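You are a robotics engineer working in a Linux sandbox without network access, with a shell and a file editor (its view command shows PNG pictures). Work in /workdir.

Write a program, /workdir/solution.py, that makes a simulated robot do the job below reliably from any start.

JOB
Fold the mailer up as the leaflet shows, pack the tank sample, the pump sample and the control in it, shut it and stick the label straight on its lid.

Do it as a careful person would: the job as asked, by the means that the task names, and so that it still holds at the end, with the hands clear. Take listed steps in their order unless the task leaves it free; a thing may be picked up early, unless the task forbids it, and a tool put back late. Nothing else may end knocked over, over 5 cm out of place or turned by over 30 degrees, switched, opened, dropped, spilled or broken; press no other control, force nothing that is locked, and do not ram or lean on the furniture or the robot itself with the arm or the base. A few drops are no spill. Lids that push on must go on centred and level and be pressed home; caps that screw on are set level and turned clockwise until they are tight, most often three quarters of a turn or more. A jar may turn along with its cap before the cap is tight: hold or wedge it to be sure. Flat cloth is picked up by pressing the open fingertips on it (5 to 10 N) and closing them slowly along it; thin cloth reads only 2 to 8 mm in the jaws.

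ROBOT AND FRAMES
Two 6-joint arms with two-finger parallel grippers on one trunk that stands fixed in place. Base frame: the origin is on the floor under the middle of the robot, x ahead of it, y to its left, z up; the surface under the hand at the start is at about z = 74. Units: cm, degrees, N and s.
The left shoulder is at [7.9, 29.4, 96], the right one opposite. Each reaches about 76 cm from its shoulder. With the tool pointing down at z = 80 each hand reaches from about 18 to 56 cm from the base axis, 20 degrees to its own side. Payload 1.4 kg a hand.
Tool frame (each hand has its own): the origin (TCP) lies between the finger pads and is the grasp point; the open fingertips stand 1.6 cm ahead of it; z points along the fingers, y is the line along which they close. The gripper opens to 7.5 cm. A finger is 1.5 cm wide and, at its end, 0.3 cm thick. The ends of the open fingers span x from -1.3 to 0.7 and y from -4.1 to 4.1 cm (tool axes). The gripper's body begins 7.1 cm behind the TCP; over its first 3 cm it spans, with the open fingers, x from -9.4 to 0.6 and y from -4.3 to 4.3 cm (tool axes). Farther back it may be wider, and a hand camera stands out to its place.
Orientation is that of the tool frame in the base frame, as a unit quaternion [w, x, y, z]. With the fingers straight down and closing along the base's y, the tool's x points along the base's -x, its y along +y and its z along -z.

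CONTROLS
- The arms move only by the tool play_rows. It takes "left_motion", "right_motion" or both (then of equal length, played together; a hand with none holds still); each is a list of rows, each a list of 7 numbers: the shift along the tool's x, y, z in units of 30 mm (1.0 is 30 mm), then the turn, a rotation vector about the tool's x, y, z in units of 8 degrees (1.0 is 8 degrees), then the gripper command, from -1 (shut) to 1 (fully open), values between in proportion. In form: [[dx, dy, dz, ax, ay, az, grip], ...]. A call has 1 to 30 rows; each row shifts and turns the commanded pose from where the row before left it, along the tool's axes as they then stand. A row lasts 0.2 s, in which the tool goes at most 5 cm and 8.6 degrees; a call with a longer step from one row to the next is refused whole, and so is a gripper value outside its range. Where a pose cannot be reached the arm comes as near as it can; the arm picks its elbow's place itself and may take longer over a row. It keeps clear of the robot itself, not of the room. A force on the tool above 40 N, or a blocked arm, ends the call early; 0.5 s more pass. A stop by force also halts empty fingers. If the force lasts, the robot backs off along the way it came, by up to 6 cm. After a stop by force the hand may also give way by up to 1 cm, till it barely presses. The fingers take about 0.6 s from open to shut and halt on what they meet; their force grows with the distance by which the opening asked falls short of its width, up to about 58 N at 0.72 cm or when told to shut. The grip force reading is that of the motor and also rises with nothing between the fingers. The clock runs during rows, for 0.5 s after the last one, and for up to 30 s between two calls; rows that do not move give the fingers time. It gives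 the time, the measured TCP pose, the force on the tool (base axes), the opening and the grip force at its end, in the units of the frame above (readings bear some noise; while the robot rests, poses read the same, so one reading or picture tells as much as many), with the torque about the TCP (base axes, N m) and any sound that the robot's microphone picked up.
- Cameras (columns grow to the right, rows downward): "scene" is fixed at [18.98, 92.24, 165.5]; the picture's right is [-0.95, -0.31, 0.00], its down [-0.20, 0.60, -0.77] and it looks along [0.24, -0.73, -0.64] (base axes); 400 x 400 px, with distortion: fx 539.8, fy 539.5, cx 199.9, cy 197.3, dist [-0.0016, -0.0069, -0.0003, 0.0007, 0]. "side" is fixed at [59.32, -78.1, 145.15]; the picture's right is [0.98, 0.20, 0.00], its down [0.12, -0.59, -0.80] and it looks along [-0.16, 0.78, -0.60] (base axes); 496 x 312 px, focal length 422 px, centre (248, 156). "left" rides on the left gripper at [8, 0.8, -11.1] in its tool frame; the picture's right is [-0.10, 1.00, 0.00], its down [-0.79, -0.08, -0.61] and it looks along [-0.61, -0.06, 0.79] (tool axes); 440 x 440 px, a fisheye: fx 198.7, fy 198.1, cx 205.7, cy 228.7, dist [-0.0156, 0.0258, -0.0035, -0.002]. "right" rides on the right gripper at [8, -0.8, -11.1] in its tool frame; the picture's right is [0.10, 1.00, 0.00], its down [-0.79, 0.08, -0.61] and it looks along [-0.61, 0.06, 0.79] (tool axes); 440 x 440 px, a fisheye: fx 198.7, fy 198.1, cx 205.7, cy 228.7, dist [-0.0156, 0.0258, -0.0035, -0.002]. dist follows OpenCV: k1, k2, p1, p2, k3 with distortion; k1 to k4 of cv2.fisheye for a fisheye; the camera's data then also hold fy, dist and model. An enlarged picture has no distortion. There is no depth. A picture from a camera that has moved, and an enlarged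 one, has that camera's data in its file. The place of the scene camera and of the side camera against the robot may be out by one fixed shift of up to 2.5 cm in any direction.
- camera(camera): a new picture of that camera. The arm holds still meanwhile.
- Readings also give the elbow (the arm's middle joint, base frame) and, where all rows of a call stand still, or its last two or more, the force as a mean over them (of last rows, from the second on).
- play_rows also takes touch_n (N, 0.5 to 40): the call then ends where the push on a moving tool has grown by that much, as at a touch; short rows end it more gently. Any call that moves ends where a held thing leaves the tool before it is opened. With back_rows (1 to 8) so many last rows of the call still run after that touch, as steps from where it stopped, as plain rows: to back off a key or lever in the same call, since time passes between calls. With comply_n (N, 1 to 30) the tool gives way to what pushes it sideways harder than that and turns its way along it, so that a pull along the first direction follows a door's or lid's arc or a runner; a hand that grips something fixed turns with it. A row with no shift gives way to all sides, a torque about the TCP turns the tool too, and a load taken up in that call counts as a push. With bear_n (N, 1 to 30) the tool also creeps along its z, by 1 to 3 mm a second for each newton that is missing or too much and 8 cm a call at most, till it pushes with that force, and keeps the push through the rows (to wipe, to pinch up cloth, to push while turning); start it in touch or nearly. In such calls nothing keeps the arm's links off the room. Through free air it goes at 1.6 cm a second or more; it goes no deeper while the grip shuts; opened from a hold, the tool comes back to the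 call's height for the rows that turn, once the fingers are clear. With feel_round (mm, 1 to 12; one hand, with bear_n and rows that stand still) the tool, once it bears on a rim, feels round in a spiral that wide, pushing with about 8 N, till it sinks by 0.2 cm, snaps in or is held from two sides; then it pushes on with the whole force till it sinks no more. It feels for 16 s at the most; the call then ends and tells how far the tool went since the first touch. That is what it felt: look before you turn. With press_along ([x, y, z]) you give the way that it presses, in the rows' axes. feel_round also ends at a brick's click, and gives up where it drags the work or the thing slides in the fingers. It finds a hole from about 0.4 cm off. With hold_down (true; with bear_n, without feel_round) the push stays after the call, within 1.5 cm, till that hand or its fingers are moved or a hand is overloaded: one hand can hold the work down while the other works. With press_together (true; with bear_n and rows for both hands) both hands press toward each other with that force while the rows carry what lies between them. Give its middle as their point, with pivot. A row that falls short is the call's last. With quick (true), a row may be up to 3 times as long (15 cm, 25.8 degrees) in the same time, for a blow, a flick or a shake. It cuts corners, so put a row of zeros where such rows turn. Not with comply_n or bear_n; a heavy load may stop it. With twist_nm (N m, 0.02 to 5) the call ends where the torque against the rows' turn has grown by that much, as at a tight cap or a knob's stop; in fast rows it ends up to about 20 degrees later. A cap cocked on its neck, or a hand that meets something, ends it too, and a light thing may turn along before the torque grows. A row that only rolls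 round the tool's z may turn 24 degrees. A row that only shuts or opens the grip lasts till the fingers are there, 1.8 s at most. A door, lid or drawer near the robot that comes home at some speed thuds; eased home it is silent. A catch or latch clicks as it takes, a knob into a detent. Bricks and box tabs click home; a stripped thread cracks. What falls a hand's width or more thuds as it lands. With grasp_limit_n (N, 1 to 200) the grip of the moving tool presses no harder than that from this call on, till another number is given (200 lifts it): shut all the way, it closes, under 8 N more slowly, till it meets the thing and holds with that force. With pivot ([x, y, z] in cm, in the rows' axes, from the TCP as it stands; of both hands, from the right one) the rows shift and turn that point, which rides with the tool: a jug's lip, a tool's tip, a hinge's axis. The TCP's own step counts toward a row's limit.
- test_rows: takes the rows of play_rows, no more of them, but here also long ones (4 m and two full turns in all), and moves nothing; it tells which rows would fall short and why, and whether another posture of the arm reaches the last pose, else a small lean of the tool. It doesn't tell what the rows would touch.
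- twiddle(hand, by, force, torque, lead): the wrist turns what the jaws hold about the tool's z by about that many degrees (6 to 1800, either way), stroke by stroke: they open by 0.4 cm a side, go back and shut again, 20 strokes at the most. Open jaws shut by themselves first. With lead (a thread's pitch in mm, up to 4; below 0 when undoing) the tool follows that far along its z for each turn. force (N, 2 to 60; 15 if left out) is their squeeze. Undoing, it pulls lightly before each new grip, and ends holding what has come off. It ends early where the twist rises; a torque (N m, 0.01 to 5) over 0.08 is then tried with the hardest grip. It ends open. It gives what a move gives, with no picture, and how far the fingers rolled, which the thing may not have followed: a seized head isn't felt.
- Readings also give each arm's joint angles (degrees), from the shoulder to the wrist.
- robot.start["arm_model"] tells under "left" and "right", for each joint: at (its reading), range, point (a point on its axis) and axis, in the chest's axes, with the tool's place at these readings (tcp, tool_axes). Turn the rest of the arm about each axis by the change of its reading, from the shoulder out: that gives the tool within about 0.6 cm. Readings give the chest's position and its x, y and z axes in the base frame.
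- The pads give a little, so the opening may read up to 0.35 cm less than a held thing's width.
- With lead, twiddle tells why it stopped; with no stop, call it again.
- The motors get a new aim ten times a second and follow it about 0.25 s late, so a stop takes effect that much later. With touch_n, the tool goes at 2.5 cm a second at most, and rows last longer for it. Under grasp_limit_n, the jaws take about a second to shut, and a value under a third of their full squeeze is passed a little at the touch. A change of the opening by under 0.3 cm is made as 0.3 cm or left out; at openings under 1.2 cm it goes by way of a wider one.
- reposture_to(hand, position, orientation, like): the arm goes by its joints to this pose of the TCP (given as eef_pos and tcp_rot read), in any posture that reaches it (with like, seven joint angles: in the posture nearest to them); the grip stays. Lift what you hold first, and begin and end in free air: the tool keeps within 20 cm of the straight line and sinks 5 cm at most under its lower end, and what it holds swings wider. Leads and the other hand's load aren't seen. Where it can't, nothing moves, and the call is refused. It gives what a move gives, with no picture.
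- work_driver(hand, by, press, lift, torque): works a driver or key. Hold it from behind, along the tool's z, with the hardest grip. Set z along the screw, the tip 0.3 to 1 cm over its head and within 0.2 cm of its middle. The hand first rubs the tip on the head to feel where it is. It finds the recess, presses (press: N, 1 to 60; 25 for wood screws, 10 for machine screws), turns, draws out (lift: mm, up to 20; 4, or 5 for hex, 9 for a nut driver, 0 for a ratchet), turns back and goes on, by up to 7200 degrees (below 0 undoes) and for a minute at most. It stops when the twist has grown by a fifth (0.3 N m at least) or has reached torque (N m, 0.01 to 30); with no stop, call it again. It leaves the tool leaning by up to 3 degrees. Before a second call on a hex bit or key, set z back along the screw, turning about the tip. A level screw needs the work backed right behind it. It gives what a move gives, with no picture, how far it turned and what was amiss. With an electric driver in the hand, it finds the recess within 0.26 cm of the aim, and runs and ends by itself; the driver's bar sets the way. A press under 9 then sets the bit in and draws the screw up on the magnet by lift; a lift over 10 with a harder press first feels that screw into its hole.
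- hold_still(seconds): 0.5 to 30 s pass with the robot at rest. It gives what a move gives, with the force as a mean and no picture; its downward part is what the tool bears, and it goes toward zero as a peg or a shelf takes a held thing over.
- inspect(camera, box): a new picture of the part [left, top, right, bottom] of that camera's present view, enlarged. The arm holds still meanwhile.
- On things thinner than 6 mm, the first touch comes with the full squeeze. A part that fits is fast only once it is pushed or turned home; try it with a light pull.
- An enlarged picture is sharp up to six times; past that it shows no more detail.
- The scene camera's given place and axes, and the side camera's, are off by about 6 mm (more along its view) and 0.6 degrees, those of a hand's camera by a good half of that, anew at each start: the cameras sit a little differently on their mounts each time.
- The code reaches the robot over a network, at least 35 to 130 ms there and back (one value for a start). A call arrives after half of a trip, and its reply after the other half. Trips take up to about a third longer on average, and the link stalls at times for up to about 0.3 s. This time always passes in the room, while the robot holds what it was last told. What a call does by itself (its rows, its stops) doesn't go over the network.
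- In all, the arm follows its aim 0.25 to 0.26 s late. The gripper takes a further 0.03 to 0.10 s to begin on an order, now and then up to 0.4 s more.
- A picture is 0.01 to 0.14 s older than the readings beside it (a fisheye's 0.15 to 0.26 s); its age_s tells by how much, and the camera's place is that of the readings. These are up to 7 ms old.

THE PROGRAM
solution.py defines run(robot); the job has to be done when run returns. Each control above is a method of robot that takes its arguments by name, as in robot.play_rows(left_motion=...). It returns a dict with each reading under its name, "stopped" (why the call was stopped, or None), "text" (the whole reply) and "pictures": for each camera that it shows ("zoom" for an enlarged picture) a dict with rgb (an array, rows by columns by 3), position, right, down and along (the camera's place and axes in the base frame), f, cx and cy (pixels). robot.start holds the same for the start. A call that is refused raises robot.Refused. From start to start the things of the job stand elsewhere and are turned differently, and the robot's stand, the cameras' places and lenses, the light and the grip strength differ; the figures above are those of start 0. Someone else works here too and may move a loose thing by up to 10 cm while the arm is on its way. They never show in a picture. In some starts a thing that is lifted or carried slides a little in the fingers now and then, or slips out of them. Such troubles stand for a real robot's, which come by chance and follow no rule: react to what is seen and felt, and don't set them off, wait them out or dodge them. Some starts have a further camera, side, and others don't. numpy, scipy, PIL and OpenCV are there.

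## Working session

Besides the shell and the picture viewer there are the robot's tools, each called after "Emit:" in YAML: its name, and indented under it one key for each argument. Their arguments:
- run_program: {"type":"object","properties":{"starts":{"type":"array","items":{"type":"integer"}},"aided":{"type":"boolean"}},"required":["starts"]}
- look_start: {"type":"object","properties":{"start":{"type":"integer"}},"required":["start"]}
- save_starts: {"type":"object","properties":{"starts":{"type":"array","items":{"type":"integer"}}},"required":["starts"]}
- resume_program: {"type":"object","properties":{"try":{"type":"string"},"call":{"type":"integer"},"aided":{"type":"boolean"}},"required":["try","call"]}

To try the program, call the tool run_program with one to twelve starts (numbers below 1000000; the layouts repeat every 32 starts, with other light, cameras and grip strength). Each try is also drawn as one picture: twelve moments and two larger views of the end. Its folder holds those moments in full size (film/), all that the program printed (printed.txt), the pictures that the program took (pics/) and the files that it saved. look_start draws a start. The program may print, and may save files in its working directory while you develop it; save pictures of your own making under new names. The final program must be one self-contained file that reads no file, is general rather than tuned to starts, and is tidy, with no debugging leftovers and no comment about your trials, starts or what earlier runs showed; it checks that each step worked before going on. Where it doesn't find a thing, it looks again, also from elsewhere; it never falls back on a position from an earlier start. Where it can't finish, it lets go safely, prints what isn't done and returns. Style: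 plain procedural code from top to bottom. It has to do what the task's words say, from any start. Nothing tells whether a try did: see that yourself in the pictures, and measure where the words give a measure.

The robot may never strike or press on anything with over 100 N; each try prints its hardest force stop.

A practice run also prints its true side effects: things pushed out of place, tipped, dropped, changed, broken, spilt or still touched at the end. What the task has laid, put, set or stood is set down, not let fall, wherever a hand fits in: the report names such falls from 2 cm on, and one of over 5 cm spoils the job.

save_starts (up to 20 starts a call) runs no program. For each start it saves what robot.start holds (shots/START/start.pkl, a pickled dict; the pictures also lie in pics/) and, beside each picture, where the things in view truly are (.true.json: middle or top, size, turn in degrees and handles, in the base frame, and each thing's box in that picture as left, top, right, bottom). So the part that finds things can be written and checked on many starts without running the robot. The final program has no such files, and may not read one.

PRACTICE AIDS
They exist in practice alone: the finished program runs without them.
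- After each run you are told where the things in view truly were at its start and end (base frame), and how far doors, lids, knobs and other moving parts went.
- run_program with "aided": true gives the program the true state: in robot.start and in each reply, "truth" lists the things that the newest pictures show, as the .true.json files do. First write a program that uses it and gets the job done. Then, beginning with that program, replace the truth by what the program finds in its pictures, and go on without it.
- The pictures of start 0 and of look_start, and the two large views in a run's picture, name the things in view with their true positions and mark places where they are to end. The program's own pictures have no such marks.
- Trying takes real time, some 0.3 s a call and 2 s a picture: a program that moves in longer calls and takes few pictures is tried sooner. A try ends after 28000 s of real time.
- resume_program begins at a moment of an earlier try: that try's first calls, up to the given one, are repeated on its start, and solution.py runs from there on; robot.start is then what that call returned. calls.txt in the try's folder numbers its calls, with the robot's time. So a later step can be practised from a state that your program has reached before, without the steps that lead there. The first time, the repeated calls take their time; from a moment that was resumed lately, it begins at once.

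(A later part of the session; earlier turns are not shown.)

```bash
cd /workdir; wc -l src/*.py; cat lg.sh; cat dev.py
```

```text
   359 src/a_core.py
   278 src/b_cam.py
   132 src/c_survey.py
    71 src/d_mailer.py
   110 src/d_room.py
   154 src/d_sight.py
   121 src/d_things.py
   384 src/e_fold.py
   159 src/f_lid.py
   150 src/g_jars.py
   112 src/h_label.py
   143 src/i_plan.py
   200 src/z_run.py
  2373 total
#!/bin/bash
# lg.sh run_start [from-pattern]
cat /workdir/runs/${1%_*}_start${1#*_}/log.txt | awk -v p="${2:-}" 'p=="" || $0 ~ p {f=1} f' | cut -c1-${3:-200}
# development helpers: loads the src files into this namespace
import glob,pickle,time,json,os,traceback
for _f in sorted(glob.glob('/workdir/src/*.py')): exec(compile(open(_f).read(),_f,'exec'))
np.set_printoptions(precision=2,suppress=True,linewidth=180,formatter={'float':lambda x:'%g'%round(x+0.0,2)})
TRUTH={};N=[0];RUN=os.path.basename(os.getcwd()).replace('start','');DEV={'step':0,'keep':True}
HEAVY=('cameras','bare','rooms','sights','arm','prying')
def _dump(name,heavy):
    os.makedirs('/workdir/st/'+RUN,exist_ok=True)
    pickle.dump(({k:v for k,v in K.items() if k!='robot' and (heavy or k not in HEAVY)},TRUTH,N[0],DEV['step']),open('/workdir/st/%s/%s.pkl'%(RUN,name),'wb'))
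import builtins
def print(*a,**k):
    if DEV.get('quiet'):
        with open('log.txt','a') as f: builtins.print(*a,**k,file=f)
        if str(a[0]).startswith(('TROUBLE','== end')): builtins.print(STEPS[min(DEV['step'],len(STEPS)-1)].__name__,*a,**k)
    else: builtins.print(*a,**k)
_call=call
def call(name,**a):
    if RUN[:3].isdigit(): _dump('c%03d'%N[0],False)
    r=_call(name,**a);N[0]+=1
    for t in r.get('truth',[]) or []: TRUTH[t['name']]=dict(t,n=N[0])
    if 'text' in r and name not in('camera','inspect'):
        ex=[l for l in r['text'].split('\n') if not (l.split(':')[0] in ('t','chest position','chest axes') or l.startswith(('left_','right_')) or 'joints allow' in l or l.startswith('stops so far'))]
        F={h:np.linalg.norm(r[h+'_wrist_force']) for h in HANDS if h+'_wrist_force' in r}
        if F and max(F.values())>30: ex.append('F %s'%np.round(list(F.values())))
        if ex: print('   !',N[0],' | '.join(ex)[:200])
    return r
def load(robot,run,n):
    """state of an earlier run at call n"""
    heavy=[pickle.load(open(f,'rb')) for f in sorted(glob.glob('/workdir/st/%s/s*.pkl'%run))]
    heavy=[h for h in heavy if h[2]<=n][-1]
    k,t,m,s=heavy if heavy[2]==n else pickle.load(open('/workdir/st/%s/c%03d.pkl'%(run,n),'rb'))
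    K.clear();K.update(heavy[0]);K.update(k);K['robot']=robot;TRUTH.update(t);N[0]=m;DEV['step']=s
    if abs(robot.start['t']-K['last']['t'])>2: print('STATE MISMATCH',robot.start['t'],K['last']['t'])
    _dump('s%03d'%N[0],True)
def truth_pose():
    t=TRUTH['mailer'];return vec(*t['centre'][:2],t['yaw'])
TN={'front':'front wall','back':'back wall','lid':'lid','tuck':'tuck flap'}
for _s in ('left','right'):
    TN.update({_s+' front ear':_s+' front ear',_s+' back ear':_s+' back ear',_s+' outer':_s+' outer wall',_s+' top':_s+' wall top',_s+' inner':_s+' inner wall',_s+' wing':_s+' lid wing'})
def short(n): return n.replace('right ','R').replace('left ','L').replace(' ear','E').replace('front','fr').replace('back','bk').replace(' ','')
def angles(doubts=()):
    if 'mailer' not in TRUTH: print('   #%d'%N[0],K['pose'],*['%s=%.0f'%(short(k),K['folds'][k]) for k in doubts]);return
    t=TRUTH['mailer'];last=max(x['n'] for x in TRUTH.values());d=K['pose']-truth_pose()-K.get('toff',0);d[2]=wrap(d[2])
    out=[]
    for k,v in TN.items():
        x=TRUTH.get('mailer '+v)
        if x is None: continue
        mine=K['folds'].get(k,0)
        if k in doubts or abs(x['now']-DEV.setdefault('shown',{}).get(k,0))>2.5:
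            DEV.setdefault('shown',{})[k]=x['now']
            out.append('%s%s=%.0f%s'%('' if x['n']>=last-2 else '~',short(k),x['now'],'(%.0f)'%mine if k in doubts else ''))
    q=K.pop('quality',(1,1,0))
    print('   #%d'%N[0],np.round(truth_pose(),1),'err',np.round(d,1),'q%d/%d'%(100*q[0],100*q[1]) if q[1]<0.75 else '','tilt %s'%t['tilt'] if t['tilt']>1.5 else '',*out)
_fb=fell_behind
def fell_behind(h):
    (a,A,_),(b,B,_)=K['command'][h],reading(h);r=_fb(h)
    if r: print('   #%d behind'%N[0],h,b-a,'%.1f'%angle_between(A,B))
    return r
_refit=refit
def refit(*h,others=(),**d):
    try: return _refit(*h,others=others,**d)
    finally: angles([k.replace('_',' ') for k in d]+[k for o in others for k in o])
def loadpic(f):
    f=f.replace('.png','').replace('.json',''); c=json.load(open(f+'.json'))
    c['rgb']=cv2.imread(f+'.png')[:,:,::-1].copy(); return c
def tip(h,f=0):
    p,R=where(h);o,M=frame_of(K['pose']);return M.T@(p+R@vec(0,f*width(h)/2,1.6)-o)
def sh(t,h,f=0):
    p,R=where(h);g,G=K['goal'][h];o,M=frame_of(K['pose'])
    print('#%d %s %s tip=%s lag=%s/%.1f F=%s w=%.2f/%.0fN'%(N[0],t,h[0],tip(h,f),M.T@(p-g),angle_between(R,G),np.round(M.T@K['last'][h+'_wrist_force']),width(h),K['last'][h+'_gripper_force']))
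def st(t='',size=44,c='scene',at=None):
    look(c,place(0,2,6) if at is None else at,size);angles()
    print('   ',t,*['%s lag=%s/%.1f w=%.2f push=%s'%(h[0],np.round(-lag(h)[:3],1),np.degrees(np.linalg.norm(lag(h)[3:])),width(h),np.round(K['push'][h],1)) for h in HANDS if np.abs(K['push'][h]).max()>0 or np.linalg.norm(lag(h)[:3])>0.4 or width(h)<7])
def tjar(name): return vec(*TRUTH[name]['centre'][:2])+K['toff'][:2] if name in TRUTH and 'toff' in K else None
_find_jar=find_jar
def find_jar(v,name,*a):
    s=_find_jar(v,name,*a);t=tjar(name)
    print('   #%d'%N[0],name,s,'' if t is None or s is None else 'err %s'%(s-t));return s
_find_label=find_label
def find_label(v,*a):
    s=_find_label(v,*a);t=TRUTH.get('label')
    print('   #%d'%N[0],'label',s,'' if t is None or s is None else 'err %s'%(s-vec(*t['centre'][:2],t['yaw'])-K['toff']));return s
_look=look
def look(c,at=None,size=46.0):
    v=_look(c,at,size)
    if K.get('pose') is not None and DEV['keep'] and RUN[:3].isdigit():
        pickle.dump(dict(view=v,truth=dict(TRUTH),n=N[0],toff=K.get('toff'),pose=K['pose'],folds=dict(K['folds']),jars=dict(K['jars']),label=K['label'],tools={h:(*where(h),width(h)) for h in HANDS}),open('/workdir/views/%s_%03d_%s.pkl'%(RUN,N[0],c),'wb'))
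    return v
def attempt(action,*a):
    try: action(*a);return True
    except Trouble as e:
        print('TROUBLE',N[0],action.__name__,str(e)[:110]);back_off();return False
def steps(robot,upto=99,tries=1,resume=None):
    """run the steps from the start or from a saved state"""
    if resume is None:
        begin(robot)
        for t in robot.start.get('truth',[]) or []: TRUTH[t['name']]=dict(t,n=0)
    elif resume: load(robot,*resume)
    t0=time.time()
    for k in range(DEV['step'],min(upto,len(STEPS))):
        DEV['step']=k;_dump('s%03d'%N[0],True);step=STEPS[k]
        print('== %d %s call %d t=%.0f wall=%.0f'%(k,step.__name__,N[0],K['last']['t'],time.time()-t0))
        for count in range(tries):
            K['again']=count>0 or DEV.pop('again',False)
            if attempt(step): break
        else:
            st('fail',30);return False
        if k==0 and 'mailer' in TRUTH:
            K['toff']=K['pose']-truth_pose();K['toff'][2]=wrap(K['toff'][2]);print('   toff',K['toff'],'misfits',np.round([s['misfit'] for s in K['sights']],1),list(K['cameras']))
        if k==1: print('  ',*['%s%s'%(a[0],b) for a,b in K['sites'].items()])
    DEV['step']=min(upto,len(STEPS));_dump('s%03d'%N[0],True)
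    if upto>=len(STEPS): park(*HANDS)
    print('== end call %d t=%.0f wall=%.0f'%(N[0],K['last']['t'],time.time()-t0));return True
```

```bash
cd /workdir; cat src/a_core.py src/c_survey.py
```

```text
"""Fold a roll-end mailer, pack three sample jars in it, shut it and label it."""
import re

import cv2
import numpy as np
from scipy.ndimage import map_coordinates
from scipy.optimize import least_squares
from scipy.spatial.transform import Rotation

HANDS = ('left', 'right')
SIDE = {'left': 1, 'right': -1}
OTHER = {'left': 'right', 'right': 'left'}
TABLE = 74.0
UP = np.array([0.0, 0.0, 1.0])
JOINTS = [0, 1, 3, 4, 5, 6]
STIFFNESS = np.array([80, 80, 80, 17, 12, 12])
OPEN, SHUT = 7.5, 0.08

# All that the program knows: readings, commanded poses, calibration and the mailer's state.
K = {}


class Trouble(Exception):
    """A step that cannot be finished."""


def need(condition, complaint):
    if not condition:
        raise Trouble(complaint)


# ---------------------------------------------------------------- geometry

def vec(*v):
    return np.array(v, float)


def unit(v):
    v = np.asarray(v, float)
    return v / np.linalg.norm(v)


def cross(a, b):
    return np.array([a[1] * b[2] - a[2] * b[1], a[2] * b[0] - a[0] * b[2], a[0] * b[1] - a[1] * b[0]])


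def turn(v):
    """Rotation matrix of a rotation vector."""
    return cv2.Rodrigues(np.asarray(v, float))[0]


def spin(axis, degrees):
    return turn(unit(axis) * np.radians(degrees))


def rotvec(R):
    v = vec(R[2, 1] - R[1, 2], R[0, 2] - R[2, 0], R[1, 0] - R[0, 1]) / 2
    s, c = np.linalg.norm(v), (np.trace(R) - 1) / 2
    if c < -0.9:
        return Rotation.from_matrix(R).as_rotvec()
    return v if s < 1e-9 else v * np.arctan2(s, c) / s


def angle_between(A, B):
    return np.degrees(np.linalg.norm(rotvec(A.T @ B)))


def wrap(degrees):
    return (degrees + 180) % 360 - 180


def sin(degrees):
    return np.sin(np.radians(degrees))


def cos(degrees):
    return np.cos(np.radians(degrees))


def tan(degrees):
    return np.tan(np.radians(degrees))


def lerp(a, b, count):
    return [tuple(np.add(a, np.subtract(b, a) * k / count)) for k in range(1, count + 1)]


def tool(fingers, camera_side):
    """Tool axes from the way the fingers point and the side that the hand camera is on."""
    z = unit(fingers)
    x = unit(np.asarray(camera_side, float) - z * np.dot(camera_side, z))
    return np.column_stack([x, cross(z, x), z])


# ---------------------------------------------------------------- arm model

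def read_arm(model, chest):
    u, _, v = np.linalg.svd(np.array(model['tool_axes']).T)
    return dict(at=np.radians(model['at'])[JOINTS], range=np.radians(model['range'])[JOINTS],
                point=np.array(model['point'])[JOINTS] + chest, axis=[unit(model['axis'][j]) for j in JOINTS],
                tcp=np.array(model['tcp']) + chest, axes=u @ v)


def forward(hand, q):
    """Nominal tool pose for joint angles, with each joint's point and axis."""
    arm = K['arm'][hand]
    R, t = np.eye(3), np.zeros(3)
    points, axes = np.empty((6, 3)), np.empty((6, 3))
    for j in range(6):
        p, a = arm['point'][j], arm['axis'][j]
        points[j], axes[j] = R @ p + t, R @ a
        Q = turn(a * (q[j] - arm['at'][j]))
        t = t + R @ (p - Q @ p)
        R = R @ Q
    return R @ arm['tcp'] + t, R @ arm['axes'], points, axes


def inverse(hand, p, R, q):
    """Joint angles for a nominal pose, and by how much (cm) they miss it."""
    limits = K['arm'][hand]['range']
    for _ in range(40):
        a, A, points, axes = forward(hand, q)
        error = np.r_[p - a, 15 * rotvec(R @ A.T)]
        if np.linalg.norm(error) < 0.02:
            break
        J = np.vstack([np.cross(axes, a - points).T, 15 * axes.T])
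        pull = J.T @ error
        J[:, (q <= limits[:, 0]) & (pull < 0) | (q >= limits[:, 1]) & (pull > 0)] = 0
        step = np.linalg.solve(J.T @ J + (0.3 + 8 * np.linalg.norm(error)) * np.eye(6), J.T @ error)
        new = np.clip(q + step * min(1, 0.4 / np.abs(step).max()), limits[:, 0], limits[:, 1])
        if np.abs(new - q).max() < 1e-4:
            break
        q = new
    return q, np.linalg.norm(error)


# An arm's error: joint offsets, shift and turn of its mount, give of the joints under their
# own weight, shift and turn of the hand camera. These are the values to expect and their spread.
ERROR_MEAN = np.r_[np.zeros(6), 0, 0, 0, 0, -0.018, 0, np.radians([0, 0.05, 0.1, 0.3, 0.15, 0]), np.zeros(6)]
ERROR_SPREAD = np.r_[np.radians([0.6, 0.9, 1.2, 4.5, 2.5, 2.5]), 1.2, 0.6, 0.4, 0.006, 0.012, 0.004,
                     np.radians([0.001, 0.05, 0.15, 0.2, 0.2, 0.001]), 0.35, 0.35, 0.4, 0.006, 0.006, 0.006]


def weight_torques(points, axes, p, R):
    masses = ((1.2, (points[1] + points[2]) / 2), (0.9, (points[2] + points[3]) / 2),
              (0.45, (points[3] + points[4]) / 2), (0.4, points[5]), (0.7, p + R @ vec(-4, 0, -10)))
    torques = np.zeros(6)
    for j in range(1, 6):
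        arm = sum(m * (c - points[j]) for m, c in masses[j - 1:])
        torques[j] = 0.0981 * (arm[0] * axes[j][1] - arm[1] * axes[j][0])
    return torques


def true_pose(hand, p, R, q, error=None):
    """Where the tool truly is when it reads (p, R) at joint angles q."""
    e = K['error'][hand] if error is None else error
    a, A, points, axes = forward(hand, q)
    b, B, _, _ = forward(hand, q + e[:6] + e[12:18] * weight_torques(points, axes, a, A))
    mount, foot = turn(e[9:12]), K['arm'][hand]['point'][0]
    return foot + e[6:9] + mount @ (b + p - a - foot), mount @ B @ A.T @ R


def reading_for(hand, p, R, q):
    """The reading at which the tool truly is at (p, R), with its joint angles and their miss."""
    a, A, _, _ = forward(hand, q)
    for _ in range(4):
        b, B = true_pose(hand, a, A, q)
        if np.linalg.norm(p - b) + 0.25 * angle_between(B, R) < 0.03:
            return a, A, q, 0.0
        a, A = a + p - b, R @ B.T @ A
        q, miss = inverse(hand, a, A, q)
    return a, A, q, miss


def reading(hand):
    r = K['last']
    w, x, y, z = r[hand + '_tcp_rot']
    return (np.array(r[hand + '_eef_pos'], float), Rotation.from_quat([x, y, z, w]).as_matrix(),
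            np.radians(r[hand + '_joint angles'])[JOINTS])


def where(hand):
    return true_pose(hand, *reading(hand))


def width(hand):
    return K['last'][hand + '_width']


def posture(hand, p, R):
    """Joint angles at which the tool truly is at a pose, and by how much they miss it."""
    foot, best = K['arm'][hand]['point'][0], (None, np.inf)
    wrist = p + R @ vec(-4.4, 0, -24) - foot
    for pitch, roll in ((90, 0), (45, 60), (45, -60)):
        start = np.radians([-SIDE[hand] * np.degrees(np.arctan2(wrist[1], wrist[0])), 35, 100, 30, pitch, roll])
        if best[1] > 5:
            best = min(best, reading_for(hand, p, R, start)[2:], key=lambda found: found[1])
    return best


def slack(hand, p, R):
    """Degrees that the joints have left at a pose; below 0 if it is out of reach."""
    q, miss = posture(hand, p, R)
    if miss > 0.1:
        return -10 * miss
    limits = K['arm'][hand]['range']
    room = np.degrees(np.minimum(q - limits[:, 0], limits[:, 1] - q))
    return (room - [0, 0, 12, 0, 8, 0]).min()


# ---------------------------------------------------------------- moving

def call(name, **arguments):
    reply = getattr(K['robot'], name)(**arguments)
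    if 't' in reply:
        K['last'] = {key: value for key, value in reply.items() if key != 'pictures'}
    K['clicks'] += sum('click' in line for line in reply['text'].split('\n') if line.startswith('heard'))
    return reply


def begin(robot):
    start = robot.start
    K.clear()
    K.update(robot=robot, last=start, clicks=0, command={}, goal={}, push={}, trim={},
             contact={hand: vec(0, 0, 1.6) for hand in HANDS}, opening={hand: OPEN for hand in HANDS},
             arm={hand: read_arm(start['arm_model'][hand], np.array(start['chest position'])) for hand in HANDS},
             error={hand: ERROR_MEAN.copy() for hand in HANDS}, sights=[], tips={},
             pose=None, folds={}, jars={}, label=None, again=False, holder=None, load=None, way_down=[], packed=[])
    K['cameras'] = {name: hand_view(name, picture) if name in HANDS else view_of(picture) for name, picture in start['pictures'].items()}
    K['fixed'] = {name: np.zeros(6) for name in K['cameras'] if name not in HANDS}
    for hand in HANDS:
        resume_from_reading(hand)


def resume_from_reading(hand):
    K['command'][hand] = reading(hand)
    K['goal'][hand] = where(hand)
    K['push'][hand], K['trim'][hand] = np.zeros(6), np.zeros(3)


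def give(hand, q, push):
    """The shift and turn by which the soft arm has to be sent beyond a pose to push there with a force and a moment."""
    p, R, points, axes = forward(hand, q)
    bend = (np.cross(axes, p + R @ K['contact'][hand] - points) @ push[:3] / 100 + axes @ push[3:]) / STIFFNESS
    return np.r_[bend @ np.cross(axes, p - points), bend @ axes]


def play(paths, speed=4.0, turning=8.0, rest=0, push=None, carrying=False, **options):
    """Move hands together through equally many true poses (p, R, opening or None); speeds are per row.

    A hand's push (N), one for all poses or one for each, is built up on the way and stays. Returns whether all poses were reached."""
    hands = list(paths)
    rows, marks = {hand: [] for hand in hands}, {hand: [] for hand in hands}
    goal, command, opening = dict(K['goal']), dict(K['command']), dict(K['opening'])
    pushed = dict(K['push'])
    pushes = {hand: (push or {}).get(hand, pushed[hand]) for hand in hands}

    def add_row(hand, p, R, force):
        a, A, q = command[hand]
        b, B, q, _ = reading_for(hand, p + K['trim'][hand], R, q)
        beyond = give(hand, q, force)
        shift, twist = A.T @ (b + beyond[:3] - a), np.degrees(rotvec(A.T @ turn(beyond[3:]) @ B))
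        part = min(1, 4.95 / max(np.linalg.norm(shift), 1e-6), 8.55 / max(np.linalg.norm(twist), 1e-6))
        command[hand] = a + A @ shift * part, A @ turn(np.radians(twist) * part), q
        grip = float(np.clip(opening[hand] / OPEN * 2 - 1, -1, 1))
        rows[hand].append([*(shift * part / 3).tolist(), *(twist * part / 8).tolist(), grip])
        marks[hand].append((command[hand], (p, R), opening[hand], force))

    for k, stops in enumerate(zip(*paths.values())):
        count, push = 1, {hand: np.r_[force[k] if isinstance(force, list) else force, np.zeros(6)][:6] for hand, force in pushes.items()}
        for hand, (p, R, _) in zip(hands, stops):
            count = max(count, np.linalg.norm(p - goal[hand][0]) / speed, angle_between(goal[hand][1], R) / turning,
                        np.linalg.norm(push[hand] - pushed[hand]) / 5)
        count = int(np.ceil(count - 1e-6))
        for hand, (p, R, wide) in zip(hands, stops):
            a, A = goal[hand]
            opening[hand] = opening[hand] if wide is None else wide
            for f in np.arange(1, count + 1) / count:
                K['trim'][hand] = K['trim'][hand] * np.exp(-np.linalg.norm(p - a) / count / 8)
                add_row(hand, a + (p - a) * f, A @ turn(rotvec(A.T @ R) * f), pushed[hand] + (push[hand] - pushed[hand]) * f)
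            goal[hand], pushed[hand] = (p, R), push[hand]
    for hand in hands:
        rows[hand] += [[0.0] * 6 + rows[hand][-1][6:]] * rest
        marks[hand] += marks[hand][-1:] * rest
    done, total = 0, len(rows[hands[0]])
    while done < total:
        reply = call('play_rows', **{hand + '_motion': rows[hand][done:done + 30] for hand in hands}, **options)
        cut = bool(reply['stopped']) or 'out of reach' in reply['text']
        folded_away = re.search(r'stopped in row (\d+).*held thing left', reply['text']) if not carrying else None
        done = min(done + (int(folded_away[1]) if folded_away else 30), total)
        for hand in hands:
            K['command'][hand], K['goal'][hand], K['opening'][hand], K['push'][hand] = marks[hand][done - 1]
            if cut and not folded_away:
                resume_from_reading(hand)
        for hand in HANDS if reply['stopped'] else hands if cut else ():
            realign(hand)
        if reply['stopped'] and not folded_away:
            raise Trouble(f"the {' and the '.join(hands)} hand was stopped ({reply['stopped']})")
        if cut and not folded_away:
            return False
    return True


def follow(hand, stops, push=None, **options):
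    return play({hand: stops}, push=None if push is None else {hand: push}, **options)


def move(hand, p, R=None, opening=None, **options):
    return follow(hand, [(p, K['goal'][hand][1] if R is None else R, opening)], **options)


def shift(hand, by, **options):
    return move(hand, K['goal'][hand][0] + by, **options)


def set_jaws(hand, opening, rest=2, **options):
    return move(hand, K['goal'][hand][0], None, opening, rest=rest, **options)


def realign(hand):
    """After a stop only the robot knows the commanded pose. Set it anew, with the hand in free air."""
    p, R, _ = K['command'][hand]
    x, y, z, w = Rotation.from_matrix(R).as_quat().tolist()
    try:
        call('reposture_to', hand=hand, position=p.tolist(), orientation=[w, x, y, z], like=K['last'][hand + '_joint angles'])
    except K['robot'].Refused:
        resume_from_reading(hand)


def fell_behind(hand):
    """The robot cuts a command short that would bring it too near itself. If it has, go on from where the free hand is."""
    (a, A, _), (b, B, _) = K['command'][hand], reading(hand)
    behind = not K['push'][hand].any() and (np.linalg.norm(a - b) > 1.0 or angle_between(A, B) > 2.0)
    if behind:
        resume_from_reading(hand)
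        realign(hand)
    return behind


def settle(hand):
    """Take out what the joints' friction has left between a free hand and its goal, for the moves nearby."""
    miss = K['goal'][hand][0] - where(hand)[0]
    if np.linalg.norm(miss) < 0.8:
        K['trim'][hand] = K['trim'][hand] + miss


def lag(hand):
    """The shift and turn from where a hand is to its goal."""
    (p, R), (a, A) = K['goal'][hand], where(hand)
    return np.r_[p - a, rotvec(R @ A.T)]


def needed_push(hand, most):
    """The push that would bring a loaded hand to its goal, up to a force."""
    soft = np.column_stack([give(hand, K['command'][hand][2], load) for load in np.eye(6)])
    scale = vec(1, 1, 1, 0.05, 0.05, 0.05)
    A = soft * scale / scale[:, None]
    push = K['push'][hand] + scale * np.linalg.solve(A.T @ A + 1e-4 * np.eye(6), A.T @ (lag(hand) / scale))
    return push * min(1, most / np.linalg.norm(push[:3]))


# ---------------------------------------------------------------- finding the blank

def blue_score(rgb):
    """1 where a picture shows blue card, -1 where it shows something else, 0 where it is too dark to tell."""
    f = cv2.GaussianBlur(rgb.astype(np.float32), (0, 0), 0.8)
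    tint = (f[..., 2] - f[..., 0]) / (f[..., 2] + f[..., 0] + 20)
    score = np.clip((tint - 0.13) / 0.06, -1, 1)
    return np.where((score < 0) & (f.max(2) < 55), 0, score).astype(np.float32)


def table_map(view, image, z=TABLE):
    """An image of a view laid onto a level plane: rows along x from 0, columns along y from -60, 0.5 cm apart."""
    x, y = np.mgrid[0:100:0.5, -60:70:0.5]
    points = np.column_stack([x.ravel(), y.ravel(), np.full(x.size, z)])
    u = project(view, points)
    seen = in_picture(view, u) & ((points - view['p']) @ view['R'][:, 2] > 0)
    return (sample(image, u) * seen).reshape(x.shape).astype(np.float32)


def search_blank(views, yaws):
    """The pose at which the blank's shape fits the blue in the views best, and the share of it that they show."""
    blue = np.clip(sum(table_map(view, blue_score(view['rgb'])) for view in views), -1, 1)
    half = np.array([p for run_ in OUTLINE for p in run_])
    outline = np.vstack([half, half[::-1] * (-1, 1)])
    best = (-np.inf, None)
    for yaw in yaws:
        shape = np.zeros((121, 121), np.float32)
        cv2.fillPoly(shape, [np.int32(np.round((outline @ spin(UP, yaw)[:2, :2].T * 2 + 60)[:, ::-1]))], 1)
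        scores = cv2.filter2D(blue, -1, 2 * shape - cv2.dilate(shape, np.ones((9, 9))), borderType=cv2.BORDER_CONSTANT)
        i, j = np.unravel_index(np.argmax(scores), scores.shape)
        if scores[i, j] / shape.sum() > best[0]:
            best = scores[i, j] / shape.sum(), vec(i / 2, j / 2 - 60, wrap(yaw))
    return best[1], best[0]


def aimed_at_blank(view):
    """The view moved over the table till the blank shows where it is taken to lie."""
    seen, _ = search_blank([view], K['pose'][2] + np.arange(-12, 13, 3))
    (a, A), (b, B) = frame_of(seen), frame_of(K['pose'])
    return dict(view, p=b + B @ A.T @ (view['p'] - a), R=B @ A.T @ view['R'])


def within_reach(hand, p, R, room=6):
    """The place nearest to p, toward the hand's shoulder, at which the tool can stand like this."""
    toward = unit(vec(14, 30 * SIDE[hand], p[2]) - p)
    return next((p + toward * d for d in range(0, 30, 2) if slack(hand, p + toward * d, R) > room), None)


def parking(hand, swing=None):
    """The stop at which a hand waits, with its arm swung out to the side by so many degrees."""
    out, foot = spin(UP, SIDE[hand] * (K['swing'][hand] if swing is None else swing)), vec(8, 29.5 * SIDE[hand], 98)
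    return foot + out @ vec(18, 10.5 * SIDE[hand], 0), out @ tool(-UP, (-1, 0.3 * SIDE[hand], 0)), OPEN


def best_swing(hand):
    """The swing at which a waiting arm hides least of the table from the fixed cameras."""
    table = np.mgrid[28:64:4.0, -30:35:4.0, TABLE:TABLE + 7:6.0].reshape(3, -1).T

    def shown(swing):
        arms = arm_balls(hand, posture(hand, *parking(hand, swing)[:2])[0], OPEN, 1)
        return sum(share_shown(dict(aim_of(camera), arms=arms), table) for camera in K['fixed']) - 0.001 * swing

    return max((0, 25, 50, 75), key=shown)


def parked(hand):
    return np.linalg.norm(K['goal'][hand][0] - parking(hand)[0]) < 1


def park(*hands):
    for hand in hands:
        if not parked(hand):
            travel(hand, parking(hand), rest=1)


def way_out(hand):
    """Stops by which a hand that is high over the table goes to wait."""
    return [parking(hand, swing) for swing in np.linspace(0, K['swing'][hand], 3)]


# Stands of a hand over the blank: the fingers' lean ahead and inward, the camera's azimuth and the height.
STANDS = ((0.1, 0.1, 170, 17), (0.7, 0.1, 180, 13), (0.5, 0.7, 130, 13), (0, 0.9, 90, 13), (0, 0.1, 95, 13), (0.3, 0.4, 215, 13))


def survey(hand, stands):
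    """Look at the flat blank from several sides, to learn where the hand truly is."""
    side, views, count = SIDE[hand], [], len(K['sights'])
    follow(hand, way_out(hand)[::-1])
    for ahead, inward, azimuth, height in stands:
        R = tool((ahead, -side * inward, -1), (cos(azimuth), side * sin(azimuth), 0))
        p = within_reach(hand, 0.6 * place(0, 3, 0) + 0.4 * vec(43, 0, TABLE) + vec(-3, 3 * side, height), R)
        if p is None or not move(hand, p, R, OPEN, rest=1):
            continue
        views.append(look(hand))
        if sight_blank(aimed_at_blank(views[-1]), (16, 10, 6, 3, 2)):
            calibrate()
    if len(views) > 3:
        K['tips'][hand] = fingertip_shift(views)
        calibrate()
    follow(hand, way_out(hand), rest=1)
    need(len(K['sights']) - count >= 0.6 * len(stands), f'the {hand} camera does not make out the blank')


def overview(hand):
    """A hand's view from high over its own side of the table."""
    travel(hand, (vec(38, 25 * SIDE[hand], 96), tool((0.35, 0, -1), (-1, 0, 0)), OPEN), rest=1)
    return look(hand)


def calibrate_on_blank():
    """Find the flat blank, and use it to bring both arms and the fixed cameras into one frame."""
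    K.update(sights=[], tips={}, error={hand: ERROR_MEAN.copy() for hand in HANDS}, swing={hand: best_swing(hand) for hand in HANDS})
    for hand in HANDS:
        resume_from_reading(hand)
    play({hand: way_out(hand) for hand in HANDS}, rest=1)
    views = fixed_views()
    K['pose'], share = search_blank(views, np.arange(0, 360, 4))
    if share < 0.7:
        K['pose'], share = search_blank(views + [overview(hand) for hand in HANDS], np.arange(0, 360, 4))
        park(*HANDS)
    need(share > 0.4, 'the blank is not in view')
    for hand, stands in (('left', STANDS[1:]), ('right', STANDS), ('left', STANDS[:1])):
        survey(hand, stands)
    need(max(sight['misfit'] for sight in K['sights']) < 5, 'the blank did not lie still')
    for camera in list(K['fixed']):
        view = look(camera, place(0, 5, 0), 60)
        fitted, _, count = fit_camera_to_blank(aimed_at_blank(view), K['pose'], (10, 6, 3, 2), 0.03)
        K['fixed'][camera] = np.r_[fitted['p'] - view['p'], rotvec(fitted['R'] @ view['R'].T)]
        if count < 50:
            del K['fixed'][camera]
```

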